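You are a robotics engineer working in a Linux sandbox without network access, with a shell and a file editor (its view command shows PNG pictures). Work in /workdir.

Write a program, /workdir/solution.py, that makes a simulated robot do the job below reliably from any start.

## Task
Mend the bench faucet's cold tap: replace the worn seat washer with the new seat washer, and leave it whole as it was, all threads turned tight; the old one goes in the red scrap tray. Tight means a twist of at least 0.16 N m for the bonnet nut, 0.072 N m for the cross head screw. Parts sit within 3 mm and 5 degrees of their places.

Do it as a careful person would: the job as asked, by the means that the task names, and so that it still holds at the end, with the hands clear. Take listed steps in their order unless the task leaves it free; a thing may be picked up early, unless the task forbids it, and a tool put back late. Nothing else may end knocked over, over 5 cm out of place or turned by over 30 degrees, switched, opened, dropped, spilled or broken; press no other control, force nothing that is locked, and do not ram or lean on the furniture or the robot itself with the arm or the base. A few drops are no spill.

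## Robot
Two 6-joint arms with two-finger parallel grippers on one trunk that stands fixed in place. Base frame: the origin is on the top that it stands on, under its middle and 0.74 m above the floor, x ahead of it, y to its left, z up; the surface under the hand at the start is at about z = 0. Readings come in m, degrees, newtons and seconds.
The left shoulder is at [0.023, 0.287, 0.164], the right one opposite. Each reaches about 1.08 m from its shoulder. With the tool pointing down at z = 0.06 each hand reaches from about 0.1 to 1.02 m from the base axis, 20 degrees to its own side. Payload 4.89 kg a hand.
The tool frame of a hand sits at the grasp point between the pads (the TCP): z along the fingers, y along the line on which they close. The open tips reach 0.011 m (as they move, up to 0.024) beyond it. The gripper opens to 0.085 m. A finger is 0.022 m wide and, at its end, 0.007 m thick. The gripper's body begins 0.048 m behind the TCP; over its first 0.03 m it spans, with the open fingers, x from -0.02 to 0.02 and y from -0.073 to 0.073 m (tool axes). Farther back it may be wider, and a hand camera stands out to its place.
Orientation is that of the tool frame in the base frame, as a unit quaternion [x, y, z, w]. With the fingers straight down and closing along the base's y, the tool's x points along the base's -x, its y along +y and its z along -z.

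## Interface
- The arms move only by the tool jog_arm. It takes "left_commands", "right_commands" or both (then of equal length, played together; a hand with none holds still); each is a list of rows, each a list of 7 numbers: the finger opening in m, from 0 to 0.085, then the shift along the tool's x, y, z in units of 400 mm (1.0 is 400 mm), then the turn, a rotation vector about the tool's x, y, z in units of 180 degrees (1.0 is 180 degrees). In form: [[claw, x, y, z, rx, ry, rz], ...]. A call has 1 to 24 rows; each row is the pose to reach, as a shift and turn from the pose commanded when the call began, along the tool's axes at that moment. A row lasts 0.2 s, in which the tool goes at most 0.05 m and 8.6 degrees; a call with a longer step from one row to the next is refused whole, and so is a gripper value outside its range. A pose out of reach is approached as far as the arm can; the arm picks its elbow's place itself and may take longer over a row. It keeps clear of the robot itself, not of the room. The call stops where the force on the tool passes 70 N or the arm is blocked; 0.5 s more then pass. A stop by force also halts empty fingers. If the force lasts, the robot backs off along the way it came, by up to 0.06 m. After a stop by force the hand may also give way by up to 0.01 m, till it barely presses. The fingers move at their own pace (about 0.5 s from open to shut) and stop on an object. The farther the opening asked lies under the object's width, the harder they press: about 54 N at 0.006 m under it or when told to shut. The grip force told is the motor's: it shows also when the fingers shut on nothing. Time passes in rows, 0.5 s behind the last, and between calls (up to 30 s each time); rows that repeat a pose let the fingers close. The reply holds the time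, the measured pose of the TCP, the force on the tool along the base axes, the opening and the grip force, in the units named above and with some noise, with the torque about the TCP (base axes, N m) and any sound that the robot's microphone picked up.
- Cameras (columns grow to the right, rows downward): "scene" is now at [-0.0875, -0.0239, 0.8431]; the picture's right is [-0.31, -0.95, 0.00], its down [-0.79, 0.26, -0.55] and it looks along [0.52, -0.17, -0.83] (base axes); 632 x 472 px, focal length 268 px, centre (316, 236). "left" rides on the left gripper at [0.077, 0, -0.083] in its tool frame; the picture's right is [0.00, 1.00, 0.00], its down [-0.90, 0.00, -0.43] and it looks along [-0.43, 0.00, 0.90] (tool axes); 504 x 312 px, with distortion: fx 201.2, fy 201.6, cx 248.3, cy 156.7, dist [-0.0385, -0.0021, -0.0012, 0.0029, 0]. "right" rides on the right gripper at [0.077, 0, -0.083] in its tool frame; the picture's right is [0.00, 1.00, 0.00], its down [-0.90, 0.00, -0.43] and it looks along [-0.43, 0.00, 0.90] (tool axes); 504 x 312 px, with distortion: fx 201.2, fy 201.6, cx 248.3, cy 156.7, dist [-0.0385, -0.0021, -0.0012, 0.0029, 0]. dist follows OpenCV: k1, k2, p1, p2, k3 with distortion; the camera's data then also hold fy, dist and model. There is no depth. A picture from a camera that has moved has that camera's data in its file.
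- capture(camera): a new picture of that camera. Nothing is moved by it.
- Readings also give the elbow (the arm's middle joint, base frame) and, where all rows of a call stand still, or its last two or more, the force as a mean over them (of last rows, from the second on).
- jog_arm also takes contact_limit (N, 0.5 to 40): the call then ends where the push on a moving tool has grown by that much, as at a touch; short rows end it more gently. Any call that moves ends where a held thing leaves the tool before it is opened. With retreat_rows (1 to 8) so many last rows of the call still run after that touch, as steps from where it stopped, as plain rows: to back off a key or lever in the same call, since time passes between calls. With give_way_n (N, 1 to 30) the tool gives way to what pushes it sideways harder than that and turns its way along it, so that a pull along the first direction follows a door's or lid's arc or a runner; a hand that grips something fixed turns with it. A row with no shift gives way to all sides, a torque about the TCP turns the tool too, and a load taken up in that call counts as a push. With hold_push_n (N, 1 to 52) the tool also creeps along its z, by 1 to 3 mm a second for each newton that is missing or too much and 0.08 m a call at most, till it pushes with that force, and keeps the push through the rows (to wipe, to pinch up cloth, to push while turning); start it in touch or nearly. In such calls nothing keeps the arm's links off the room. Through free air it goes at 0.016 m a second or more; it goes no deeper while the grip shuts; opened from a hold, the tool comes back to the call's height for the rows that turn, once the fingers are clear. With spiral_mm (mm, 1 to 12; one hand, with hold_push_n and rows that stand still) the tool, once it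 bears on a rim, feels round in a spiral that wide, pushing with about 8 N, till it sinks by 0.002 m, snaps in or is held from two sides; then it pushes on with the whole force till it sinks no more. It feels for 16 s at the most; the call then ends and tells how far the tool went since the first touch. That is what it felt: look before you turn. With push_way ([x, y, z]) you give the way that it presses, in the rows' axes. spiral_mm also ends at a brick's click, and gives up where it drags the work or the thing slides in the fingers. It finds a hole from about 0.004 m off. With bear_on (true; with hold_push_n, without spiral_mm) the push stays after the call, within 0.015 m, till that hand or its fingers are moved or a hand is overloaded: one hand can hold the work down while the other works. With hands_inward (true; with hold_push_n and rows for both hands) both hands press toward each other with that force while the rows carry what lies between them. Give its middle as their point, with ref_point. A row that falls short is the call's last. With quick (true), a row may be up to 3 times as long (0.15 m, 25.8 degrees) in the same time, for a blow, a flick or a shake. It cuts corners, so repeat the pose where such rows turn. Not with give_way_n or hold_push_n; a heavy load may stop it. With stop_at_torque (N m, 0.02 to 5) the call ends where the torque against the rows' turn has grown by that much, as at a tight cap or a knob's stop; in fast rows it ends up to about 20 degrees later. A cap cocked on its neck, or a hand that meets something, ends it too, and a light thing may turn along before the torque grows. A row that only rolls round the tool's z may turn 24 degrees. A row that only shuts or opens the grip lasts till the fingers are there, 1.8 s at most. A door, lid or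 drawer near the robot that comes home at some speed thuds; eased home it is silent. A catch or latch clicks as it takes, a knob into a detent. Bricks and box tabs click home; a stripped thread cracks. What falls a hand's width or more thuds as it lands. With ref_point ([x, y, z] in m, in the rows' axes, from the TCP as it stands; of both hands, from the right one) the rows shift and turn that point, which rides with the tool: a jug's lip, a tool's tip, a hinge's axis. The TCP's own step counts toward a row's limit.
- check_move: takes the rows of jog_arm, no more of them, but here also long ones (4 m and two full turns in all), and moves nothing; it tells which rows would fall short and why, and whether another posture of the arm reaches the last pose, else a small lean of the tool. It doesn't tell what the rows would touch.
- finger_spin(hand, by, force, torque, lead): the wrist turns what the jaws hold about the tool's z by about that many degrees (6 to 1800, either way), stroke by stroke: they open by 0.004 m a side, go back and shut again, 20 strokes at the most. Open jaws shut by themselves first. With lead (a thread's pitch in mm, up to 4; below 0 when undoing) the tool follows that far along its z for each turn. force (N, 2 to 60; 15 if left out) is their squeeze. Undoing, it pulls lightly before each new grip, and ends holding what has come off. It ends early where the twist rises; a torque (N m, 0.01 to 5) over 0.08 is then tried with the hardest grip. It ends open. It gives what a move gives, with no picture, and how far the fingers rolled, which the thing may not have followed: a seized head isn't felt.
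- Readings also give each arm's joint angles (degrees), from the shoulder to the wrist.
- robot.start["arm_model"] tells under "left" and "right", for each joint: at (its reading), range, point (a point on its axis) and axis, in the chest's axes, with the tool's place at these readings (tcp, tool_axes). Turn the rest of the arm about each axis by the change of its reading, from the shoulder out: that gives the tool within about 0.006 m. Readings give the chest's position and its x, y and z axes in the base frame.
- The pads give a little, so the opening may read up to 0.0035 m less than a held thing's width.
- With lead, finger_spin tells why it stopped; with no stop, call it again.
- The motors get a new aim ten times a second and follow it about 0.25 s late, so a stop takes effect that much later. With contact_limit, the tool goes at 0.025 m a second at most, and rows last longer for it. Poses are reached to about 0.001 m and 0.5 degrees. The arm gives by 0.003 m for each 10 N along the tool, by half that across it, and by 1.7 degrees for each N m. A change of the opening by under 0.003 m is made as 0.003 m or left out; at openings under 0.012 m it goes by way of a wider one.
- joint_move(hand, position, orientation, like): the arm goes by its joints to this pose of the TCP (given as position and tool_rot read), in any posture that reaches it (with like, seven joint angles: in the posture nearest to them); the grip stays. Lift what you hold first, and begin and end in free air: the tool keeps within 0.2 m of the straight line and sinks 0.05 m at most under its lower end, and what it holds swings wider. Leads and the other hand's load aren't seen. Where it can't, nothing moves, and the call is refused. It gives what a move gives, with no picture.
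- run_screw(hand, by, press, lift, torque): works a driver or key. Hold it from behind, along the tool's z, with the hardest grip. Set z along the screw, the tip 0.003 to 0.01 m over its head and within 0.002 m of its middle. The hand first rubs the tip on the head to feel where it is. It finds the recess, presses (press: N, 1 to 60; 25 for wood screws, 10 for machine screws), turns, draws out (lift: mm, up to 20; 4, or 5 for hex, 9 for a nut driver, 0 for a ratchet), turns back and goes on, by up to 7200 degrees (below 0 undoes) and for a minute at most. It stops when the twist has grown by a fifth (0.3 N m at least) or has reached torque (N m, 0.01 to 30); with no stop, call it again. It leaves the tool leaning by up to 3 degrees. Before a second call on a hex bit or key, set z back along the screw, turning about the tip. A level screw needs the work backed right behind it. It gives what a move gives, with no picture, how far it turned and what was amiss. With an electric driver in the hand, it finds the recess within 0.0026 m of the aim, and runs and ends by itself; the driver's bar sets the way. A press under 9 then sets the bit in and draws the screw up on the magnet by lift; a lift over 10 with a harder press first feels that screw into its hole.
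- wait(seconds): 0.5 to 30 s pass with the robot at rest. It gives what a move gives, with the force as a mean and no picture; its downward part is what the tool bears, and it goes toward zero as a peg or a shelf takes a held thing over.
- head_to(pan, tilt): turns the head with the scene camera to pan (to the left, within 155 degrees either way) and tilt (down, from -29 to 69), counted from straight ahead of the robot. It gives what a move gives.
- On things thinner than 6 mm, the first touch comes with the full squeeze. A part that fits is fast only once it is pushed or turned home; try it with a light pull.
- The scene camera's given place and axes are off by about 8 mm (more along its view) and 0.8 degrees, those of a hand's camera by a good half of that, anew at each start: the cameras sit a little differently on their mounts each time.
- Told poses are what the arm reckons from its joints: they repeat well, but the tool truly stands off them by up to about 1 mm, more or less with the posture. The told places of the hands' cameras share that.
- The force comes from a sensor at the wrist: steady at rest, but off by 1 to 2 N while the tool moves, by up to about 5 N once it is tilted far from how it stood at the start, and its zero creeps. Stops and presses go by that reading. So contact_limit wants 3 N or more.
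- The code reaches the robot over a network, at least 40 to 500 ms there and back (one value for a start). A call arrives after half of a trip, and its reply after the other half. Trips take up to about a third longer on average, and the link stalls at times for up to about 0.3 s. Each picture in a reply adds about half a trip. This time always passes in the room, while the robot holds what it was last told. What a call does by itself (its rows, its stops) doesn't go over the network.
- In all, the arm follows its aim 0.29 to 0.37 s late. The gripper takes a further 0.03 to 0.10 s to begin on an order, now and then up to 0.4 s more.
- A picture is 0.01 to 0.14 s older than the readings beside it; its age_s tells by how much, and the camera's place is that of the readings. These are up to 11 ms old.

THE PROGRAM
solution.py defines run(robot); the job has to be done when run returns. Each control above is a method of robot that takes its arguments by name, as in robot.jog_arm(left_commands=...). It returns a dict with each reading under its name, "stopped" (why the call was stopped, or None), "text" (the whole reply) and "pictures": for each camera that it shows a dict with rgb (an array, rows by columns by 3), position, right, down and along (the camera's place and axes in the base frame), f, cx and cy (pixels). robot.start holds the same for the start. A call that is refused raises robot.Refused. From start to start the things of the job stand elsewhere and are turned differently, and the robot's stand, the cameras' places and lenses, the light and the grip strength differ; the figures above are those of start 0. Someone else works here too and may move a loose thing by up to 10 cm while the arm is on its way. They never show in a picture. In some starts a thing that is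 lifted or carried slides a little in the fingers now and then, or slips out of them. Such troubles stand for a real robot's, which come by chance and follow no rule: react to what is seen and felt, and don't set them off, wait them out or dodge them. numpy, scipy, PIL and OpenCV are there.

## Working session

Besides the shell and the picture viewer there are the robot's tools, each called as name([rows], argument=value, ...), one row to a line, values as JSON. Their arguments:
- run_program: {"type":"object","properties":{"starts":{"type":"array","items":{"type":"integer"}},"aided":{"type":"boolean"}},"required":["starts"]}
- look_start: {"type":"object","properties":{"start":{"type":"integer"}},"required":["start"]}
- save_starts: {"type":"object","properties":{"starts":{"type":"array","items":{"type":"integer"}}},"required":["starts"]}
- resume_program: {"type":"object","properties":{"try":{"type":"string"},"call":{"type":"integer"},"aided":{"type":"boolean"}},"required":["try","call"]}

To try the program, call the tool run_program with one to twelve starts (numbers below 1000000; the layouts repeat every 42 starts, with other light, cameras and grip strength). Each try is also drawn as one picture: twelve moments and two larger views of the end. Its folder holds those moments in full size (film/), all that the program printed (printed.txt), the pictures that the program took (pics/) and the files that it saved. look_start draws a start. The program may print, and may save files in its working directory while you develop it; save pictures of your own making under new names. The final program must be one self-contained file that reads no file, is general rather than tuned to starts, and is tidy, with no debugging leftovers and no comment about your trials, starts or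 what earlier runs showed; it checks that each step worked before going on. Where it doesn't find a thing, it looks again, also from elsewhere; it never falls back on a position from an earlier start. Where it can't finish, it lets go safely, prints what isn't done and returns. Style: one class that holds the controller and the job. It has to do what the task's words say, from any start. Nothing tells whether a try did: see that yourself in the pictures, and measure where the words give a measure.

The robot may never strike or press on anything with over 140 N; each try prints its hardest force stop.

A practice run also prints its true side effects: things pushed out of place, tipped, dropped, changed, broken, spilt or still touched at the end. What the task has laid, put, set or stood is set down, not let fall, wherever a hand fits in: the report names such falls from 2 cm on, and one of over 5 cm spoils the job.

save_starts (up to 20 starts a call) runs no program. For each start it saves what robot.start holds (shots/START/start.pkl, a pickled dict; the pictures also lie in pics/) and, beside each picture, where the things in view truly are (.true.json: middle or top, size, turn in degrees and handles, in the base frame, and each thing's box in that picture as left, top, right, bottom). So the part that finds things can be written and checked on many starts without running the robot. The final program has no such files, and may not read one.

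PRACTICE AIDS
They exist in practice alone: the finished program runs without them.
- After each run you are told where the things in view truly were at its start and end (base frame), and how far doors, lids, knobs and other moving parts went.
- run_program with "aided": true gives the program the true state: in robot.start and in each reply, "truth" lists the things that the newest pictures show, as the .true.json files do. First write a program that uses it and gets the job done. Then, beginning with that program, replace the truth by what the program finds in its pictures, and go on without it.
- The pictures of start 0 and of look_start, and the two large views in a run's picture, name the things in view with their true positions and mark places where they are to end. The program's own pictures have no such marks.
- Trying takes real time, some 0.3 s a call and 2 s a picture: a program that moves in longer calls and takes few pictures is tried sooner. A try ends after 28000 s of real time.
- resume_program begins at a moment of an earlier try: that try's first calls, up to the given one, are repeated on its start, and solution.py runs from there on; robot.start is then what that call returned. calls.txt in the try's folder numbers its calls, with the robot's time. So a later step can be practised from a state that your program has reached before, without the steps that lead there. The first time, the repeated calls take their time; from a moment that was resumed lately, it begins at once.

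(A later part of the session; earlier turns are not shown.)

run_program(starts=[134,135,136,137,138,139,140,141,142,143,144,147])

```text
start 134: the program ran to its end; ended at 1309 s after 670 calls; force stops 0; side effects: none; picture: runs/081_start134/film.png
truly, at the start (base frame, m): bench faucet middle [0.376, -0.038, 0.077], turned -76.0 degrees; fluted cold handle middle [0.416, -0.08, 0.116], turned -76.0 degrees; blue button cap middle [0.416, -0.08, 0.144], turned -76.0 degrees; scrap top [0.338, -0.338, 0.004], turned -113.0 degrees; short cross screwdriver middle [0.376, 0.261, 0.086], turned -94.0 degrees; faucet leaflet middle [0.625, -0.075, 0.133], turned -90.0 degrees
truly, at the end (base frame, m): bench faucet middle [0.376, -0.038, 0.077], turned -76.0 degrees; fluted cold handle middle [0.417, -0.08, 0.116], turned -99.0 degrees; blue button cap middle [0.417, -0.081, 0.144], turned -76.0 degrees; scrap top [0.338, -0.339, 0.004], turned -113.0 degrees; short cross screwdriver middle [0.374, 0.258, 0.086], turned -93.0 degrees; faucet parts board middle [0.314, 0.284, 0.03], turned -95.0 degrees; red shop towel middle [0.323, -0.624, 0.018], its own corners [[0.279, -0.615, 0.001], [0.243, -0.682, 0.015], [0.361, -0.773, 0.003], [0.341, -0.497, 0.001]], 33% lying open
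Looking for the handle, which has slipped out of the fingers.
The cold tap has its new washer and is whole again.

start 135: the program ran to its end; ended at 1087 s after 614 calls; force stops 0; side effects: none; picture: runs/081_start135/film.png
truly, at the start (base frame, m): bench faucet middle [0.189, -0.094, 0.077], turned -103.0 degrees; fluted cold handle middle [0.206, -0.15, 0.116], turned -103.0 degrees; blue button cap middle [0.206, -0.15, 0.144], turned -103.0 degrees; scrap top [0.259, -0.427, 0.004], turned -53.0 degrees; faucet leaflet middle [0.548, 0.014, 0.133], turned -90.0 degrees; red scrap tray middle [0.259, -0.427, 0.011], turned -53.0 degrees; red shop towel middle [0.273, -0.674, 0.018], its own corners [[0.229, -0.665, 0.001], [0.193, -0.732, 0.015], [0.312, -0.822, 0.003], [0.291, -0.547, 0.001]], 33% lying open; short cross screwdriver middle [0.315, 0.206, 0.086], turned -97.0 degrees
truly, at the end (base frame, m): bench faucet middle [0.189, -0.094, 0.077], turned -103.0 degrees; new seat washer middle [0.206, -0.15, 0.096], turned -177.0 degrees; fluted cold handle middle [0.206, -0.149, 0.116], turned -105.0 degrees; blue button cap middle [0.206, -0.149, 0.144], turned -90.0 degrees; worn seat washer middle [0.259, -0.419, 0.01], turned 178.0 degrees; scrap top [0.259, -0.427, 0.004], turned -53.0 degrees; red scrap tray middle [0.259, -0.427, 0.011], turned -53.0 degrees
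The cold tap has its new washer and is whole again.

start 136: the program ran to its end; ended at 978 s after 607 calls; force stops 0; side effects: none; picture: runs/081_start136/film.png
truly, at the start (base frame, m): bench faucet middle [0.238, 0.141, 0.077], turned -54.0 degrees; fluted cold handle middle [0.291, 0.117, 0.116], turned -54.0 degrees; blue button cap middle [0.291, 0.117, 0.144], turned -54.0 degrees; scrap top [0.306, -0.132, 0.004], turned -63.0 degrees; short cross screwdriver middle [0.368, 0.48, 0.086], turned -74.0 degrees; faucet leaflet middle [0.623, 0.133, 0.133], turned -88.0 degrees; faucet parts board middle [0.304, 0.482, 0.03], turned -74.0 degrees
truly, at the end (base frame, m): bench faucet middle [0.238, 0.141, 0.077], turned -54.0 degrees; fluted cold handle middle [0.291, 0.117, 0.116], turned -55.0 degrees; blue button cap middle [0.291, 0.117, 0.144], turned -55.0 degrees; bonnet nut middle [0.291, 0.117, 0.099], turned 90.0 degrees; worn seat washer middle [0.308, -0.131, 0.01], turned -52.0 degrees; scrap top [0.306, -0.132, 0.004], turned -63.0 degrees; short cross screwdriver middle [0.367, 0.48, 0.086], turned -74.0 degrees; faucet leaflet middle [0.623, 0.133, 0.133], turned -88.0 degrees
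The cold tap has its new washer and is whole again.

start 137: the program ran to its end; ended at 61 s after 40 calls; force stops 0; side effects: none; picture: runs/081_start137/film.png
truly, at the start (base frame, m): bench faucet middle [0.205, -0.166, 0.077], turned -78.0 degrees; fluted cold handle middle [0.244, -0.21, 0.116], turned -78.0 degrees; blue button cap middle [0.244, -0.21, 0.144], turned -78.0 degrees; scrap top [0.244, -0.456, 0.004], turned -108.0 degrees; short cross screwdriver middle [0.324, 0.135, 0.086], turned -90.0 degrees; faucet leaflet middle [0.515, -0.215, 0.133], turned -90.0 degrees; faucet parts board middle [0.263, 0.154, 0.03], turned -90.0 degrees
truly, at the end (base frame, m): bench faucet middle [0.205, -0.166, 0.077], turned -78.0 degrees; new seat washer middle [0.086, 0.131, 0.006], turned 158.0 degrees; fluted cold handle middle [0.244, -0.21, 0.116], turned -78.0 degrees; blue button cap middle [0.244, -0.21, 0.144], turned -78.0 degrees; scrap top [0.244, -0.456, 0.004], turned -108.0 degrees; short cross screwdriver middle [0.324, 0.135, 0.086], turned -90.0 degrees; faucet parts board middle [0.263, 0.154, 0.03], turned -90.0 degrees
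Stopped: the right arm fell short of its aim. Not done: lay the new washer ready; find the cold tap's axis; take off the cap; undo the screw and take off the handle; take off the bonnet nut; pull the cartridge; take out the worn washer; put the worn washer in the scrap tray; fit the new washer; fit the cartridge; fit and tighten the bonnet nut; fit the handle and its screw; tighten the screw; fit the cap; clear the hand.

start 138: the program ran to its end; ended at 1062 s after 610 calls; force stops 0; side effects: none; picture: runs/081_start138/film.png
truly, at the start (base frame, m): bench faucet middle [0.26, 0.065, 0.077], turned -61.0 degrees; fluted cold handle middle [0.31, 0.034, 0.116], turned -61.0 degrees; blue button cap middle [0.31, 0.034, 0.144], turned -61.0 degrees; scrap top [0.298, -0.24, 0.004], turned -69.0 degrees; short cross screwdriver middle [0.396, 0.371, 0.086], turned -85.0 degrees; faucet leaflet middle [0.623, 0.051, 0.133], turned -91.0 degrees; red scrap tray middle [0.298, -0.24, 0.011], turned -69.0 degrees; faucet parts board middle [0.333, 0.385, 0.03], turned -85.0 degrees
truly, at the end (base frame, m): bench faucet middle [0.259, 0.065, 0.077], turned -61.0 degrees; fluted cold handle middle [0.31, 0.034, 0.116], turned -53.0 degrees; blue button cap middle [0.309, 0.034, 0.144], turned -61.0 degrees; bonnet nut middle [0.309, 0.034, 0.099], turned 81.0 degrees; worn seat washer middle [0.298, -0.237, 0.01], turned -79.0 degrees; scrap top [0.298, -0.24, 0.004], turned -69.0 degrees; short cross screwdriver middle [0.392, 0.371, 0.086], turned -85.0 degrees; faucet parts board middle [0.329, 0.387, 0.03], turned -85.0 degrees; red shop towel middle [0.323, -0.524, 0.018], its own corners [[0.279, -0.515, 0.001], [0.243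, -0.582, 0.015], [0.361, -0.673, 0.003], [0.341, -0.397, 0.001]], 33% lying open
The cold tap has its new washer and is whole again.

start 139: the program ran to its end; ended at 1186 s after 625 calls; force stops 0; side effects: none; picture: runs/081_start139/film.png
truly, at the start (base frame, m): bench faucet middle [0.272, -0.155, 0.077], turned -109.0 degrees; fluted cold handle middle [0.282, -0.212, 0.116], turned -109.0 degrees; blue button cap middle [0.282, -0.212, 0.144], turned -109.0 degrees; scrap top [0.325, -0.439, 0.004], turned -102.0 degrees; faucet leaflet middle [0.629, -0.217, 0.133], turned -89.0 degrees; short cross screwdriver middle [0.409, 0.19, 0.086], turned -86.0 degrees; red scrap tray middle [0.325, -0.439, 0.011], turned -102.0 degrees; faucet parts board middle [0.346, 0.205, 0.03], turned -86.0 degrees
truly, at the end (base frame, m): bench faucet middle [0.271, -0.155, 0.077], turned -109.0 degrees; new seat washer middle [0.282, -0.212, 0.096], turned -129.0 degrees; fluted cold handle middle [0.282, -0.212, 0.116], turned -110.0 degrees; blue button cap middle [0.282, -0.212, 0.144], turned -110.0 degrees; worn seat washer middle [0.326, -0.437, 0.01], turned 147.0 degrees; scrap top [0.325, -0.439, 0.004], turned -102.0 degrees; faucet leaflet middle [0.629, -0.217, 0.133], turned -89.0 degrees; red scrap tray middle [0.325, -0.439, 0.011], turned -102.0 degrees
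The cold tap has its new washer and is whole again.

start 140: the program ran to its end; ended at 1075 s after 604 calls; force stops 0; side effects: none; picture: runs/081_start140/film.png
truly, at the start (base frame, m): bench faucet middle [0.348, -0.039, 0.077], turned -70.0 degrees; fluted cold handle middle [0.392, -0.077, 0.116], turned -70.0 degrees; blue button cap middle [0.392, -0.077, 0.144], turned -70.0 degrees; scrap top [0.298, -0.352, 0.004], turned -124.0 degrees; short cross screwdriver middle [0.369, 0.241, 0.086], turned -96.0 degrees; faucet leaflet middle [0.621, -0.025, 0.133], turned -90.0 degrees; faucet parts board middle [0.31, 0.267, 0.03], turned -96.0 degrees
truly, at the end (base frame, m): bench faucet middle [0.348, -0.039, 0.077], turned -70.0 degrees; fluted cold handle middle [0.393, -0.077, 0.116], turned -71.0 degrees; blue button cap middle [0.393, -0.077, 0.144], turned -71.0 degrees; worn seat washer middle [0.334, -0.335, 0.01], turned 19.0 degrees; scrap top [0.3, -0.353, 0.004], turned -125.0 degrees; short cross screwdriver middle [0.368, 0.243, 0.086], turned -96.0 degrees; faucet parts board middle [0.31, 0.267, 0.03], turned -96.0 degrees; red shop towel middle [0.323, -0.624, 0.018], its own corners [[0.279, -0.615, 0.001], [0.243, -0.682, 0.015], [0.361, -0.773, 0.003], [0.341, -0.497, 0.001]], 33% lying open
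The cold tap has its new washer and is whole again.

start 141: the program ran to its end; ended at 1240 s after 700 calls; force stops 0; side effects: none; picture: runs/081_start141/film.png
truly, at the start (base frame, m): bench faucet middle [0.2, -0.015, 0.077], turned -83.0 degrees; fluted cold handle middle [0.235, -0.062, 0.116], turned -83.0 degrees; blue button cap middle [0.235, -0.062, 0.144], turned -83.0 degrees; scrap top [0.245, -0.288, 0.004], turned -114.0 degrees; faucet leaflet middle [0.581, -0.002, 0.133], turned -90.0 degrees; short cross screwdriver middle [0.361, 0.291, 0.086], turned -90.0 degrees; red scrap tray middle [0.245, -0.288, 0.011], turned -114.0 degrees; red shop towel middle [0.273, -0.574, 0.018], its own corners [[0.229, -0.565, 0.001], [0.193, -0.632, 0.015], [0.312, -0.722, 0.003], [0.291, -0.447, 0.001]], 33% lying open
truly, at the end (base frame, m): bench faucet middle [0.2, -0.015, 0.077], turned -83.0 degrees; new seat washer middle [0.235, -0.062, 0.096], turned -30.0 degrees; fluted cold handle middle [0.235, -0.062, 0.116], turned -83.0 degrees; blue button cap middle [0.235, -0.062, 0.144], turned -83.0 degrees; scrap top [0.245, -0.288, 0.004], turned -114.0 degrees; red scrap tray middle [0.245, -0.288, 0.011], turned -114.0 degrees
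The cold tap has its new washer and is whole again.

start 142: the program ran to its end; ended at 1115 s after 622 calls; force stops 0; side effects: none; picture: runs/081_start142/film.png
truly, at the start (base frame, m): bench faucet middle [0.341, -0.088, 0.077], turned -96.0 degrees; fluted cold handle middle [0.364, -0.142, 0.116], turned -96.0 degrees; blue button cap middle [0.364, -0.142, 0.144], turned -96.0 degrees; scrap top [0.287, -0.431, 0.004], turned -102.0 degrees; faucet leaflet middle [0.571, -0.166, 0.133], turned -90.0 degrees; short cross screwdriver middle [0.365, 0.199, 0.086], turned -84.0 degrees; red shop towel middle [0.273, -0.674, 0.018], its own corners [[0.229, -0.665, 0.001], [0.193, -0.732, 0.015], [0.312, -0.822, 0.003], [0.291, -0.547, 0.001]], 33% lying open; red scrap tray middle [0.287, -0.431, 0.011], turned -102.0 degrees
truly, at the end (base frame, m): bench faucet middle [0.34, -0.089, 0.077], turned -97.0 degrees; new seat washer middle [0.363, -0.142, 0.096], turned 74.0 degrees; fluted cold handle middle [0.363, -0.142, 0.116], turned -96.0 degrees; blue button cap middle [0.363, -0.142, 0.144], turned -96.0 degrees; worn seat washer middle [0.29, -0.424, 0.01], turned 142.0 degrees; scrap top [0.287, -0.431, 0.004], turned -102.0 degrees; faucet leaflet middle [0.571, -0.166, 0.133], turned -90.0 degrees; red scrap tray middle [0.287, -0.431, 0.011], turned -102.0 degrees
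The cold tap has its new washer and is whole again.

start 143: the program ran to its end; ended at 1078 s after 617 calls; force stops 0; side effects: none; picture: runs/081_start143/film.png
truly, at the start (base frame, m): bench faucet middle [0.384, 0.001, 0.077], turned -89.0 degrees; fluted cold handle middle [0.414, -0.049, 0.116], turned -89.0 degrees; blue button cap middle [0.414, -0.049, 0.144], turned -89.0 degrees; scrap top [0.333, -0.287, 0.004], turned -110.0 degrees; short cross screwdriver middle [0.415, 0.312, 0.086], turned -94.0 degrees; faucet leaflet middle [0.625, 0.04, 0.133], turned -90.0 degrees; red scrap tray middle [0.333, -0.287, 0.011], turned -110.0 degrees; red shop towel middle [0.323, -0.524, 0.018], its own corners [[0.279, -0.515, 0.001], [0.243, -0.582, 0.015], [0.362, -0.672, 0.003], [0.341, -0.397, 0.001]], 33% lying open
truly, at the end (base frame, m): bench faucet middle [0.383, 0.001, 0.077], turned -89.0 degrees; fluted cold handle middle [0.413, -0.05, 0.116], turned -89.0 degrees; blue button cap middle [0.413, -0.049, 0.144], turned -74.0 degrees; worn seat washer middle [0.351, -0.293, 0.01], turned -58.0 degrees; scrap top [0.333, -0.287, 0.004], turned -110.0 degrees; short cross screwdriver middle [0.414, 0.312, 0.086], turned -94.0 degrees; faucet parts board middle [0.354, 0.336, 0.03], turned -94.0 degrees; red shop towel middle [0.323, -0.524, 0.018], its own corners [[0.279, -0.515, 0.001], [0.243, -0.582, 0.015], [0.362, -0.672, 0.003], [0.341, -0.397, 0.001]], 33% lying open
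The cold tap has its new washer and is whole again.

start 144: the program ran to its end; ended at 1127 s after 575 calls; force stops 0; side effects: none; picture: runs/081_start144/film.png
truly, at the start (base frame, m): bench faucet middle [0.288, -0.182, 0.077], turned -124.0 degrees; new seat washer middle [0.191, 0.057, 0.015], turned 65.0 degrees; fluted cold handle middle [0.283, -0.24, 0.116], turned -124.0 degrees; blue button cap middle [0.283, -0.24, 0.144], turned -124.0 degrees; scrap top [0.345, -0.46, 0.004], turned -91.0 degrees; short cross screwdriver middle [0.347, 0.126, 0.086], turned -101.0 degrees; red scrap tray middle [0.345, -0.46, 0.011], turned -91.0 degrees; red shop towel middle [0.323, -0.724, 0.018], its own corners [[0.279, -0.715, 0.001], [0.244, -0.782, 0.015], [0.362, -0.872, 0.003], [0.341, -0.597, 0.001]], 33% lying open; faucet leaflet middle [0.625, -0.16, 0.133], turned -90.0 degrees; faucet parts board middle [0.291, 0.157, 0.03], turned -101.0 degrees
truly, at the end (base frame, m): bench faucet middle [0.288, -0.182, 0.077], turned -124.0 degrees; new seat washer middle [0.283, -0.24, 0.096], turned 116.0 degrees; fluted cold handle middle [0.283, -0.24, 0.116], turned -125.0 degrees; blue button cap middle [0.283, -0.24, 0.144], turned -125.0 degrees; worn seat washer middle [0.346, -0.461, 0.01], turned 146.0 degrees; scrap top [0.345, -0.46, 0.004], turned -91.0 degrees; faucet leaflet middle [0.625, -0.16, 0.133], turned -90.0 degrees; red scrap tray middle [0.345, -0.46, 0.011], turned -91.0 degrees
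The cold tap has its new washer and is whole again.

start 147: the program ran to its end; ended at 1099 s after 607 calls; force stops 0; side effects: none; picture: runs/081_start147/film.png
truly, at the start (base frame, m): bench faucet middle [0.26, 0.196, 0.077], turned -52.0 degrees; new seat washer middle [0.188, 0.442, 0.015], turned 172.0 degrees; fluted cold handle middle [0.314, 0.174, 0.116], turned -52.0 degrees; blue button cap middle [0.314, 0.174, 0.144], turned -52.0 degrees; scrap top [0.253, -0.083, 0.004], turned -120.0 degrees; faucet leaflet middle [0.576, 0.221, 0.133], turned -91.0 degrees; short cross screwdriver middle [0.363, 0.529, 0.086], turned -94.0 degrees; red scrap tray middle [0.253, -0.083, 0.011], turned -120.0 degrees
truly, at the end (base frame, m): bench faucet middle [0.26, 0.196, 0.077], turned -52.0 degrees; fluted cold handle middle [0.314, 0.174, 0.116], turned -52.0 degrees; blue button cap middle [0.314, 0.174, 0.144], turned -52.0 degrees; bonnet nut middle [0.314, 0.174, 0.099], turned 100.0 degrees; worn seat washer middle [0.253, -0.082, 0.01], turned -55.0 degrees; scrap top [0.253, -0.083, 0.004], turned -120.0 degrees; faucet leaflet middle [0.576, 0.221, 0.133], turned -91.0 degrees; short cross screwdriver middle [0.36, 0.527, 0.086], turned -93.0 degrees
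The cold tap has its new washer and is whole again.
```

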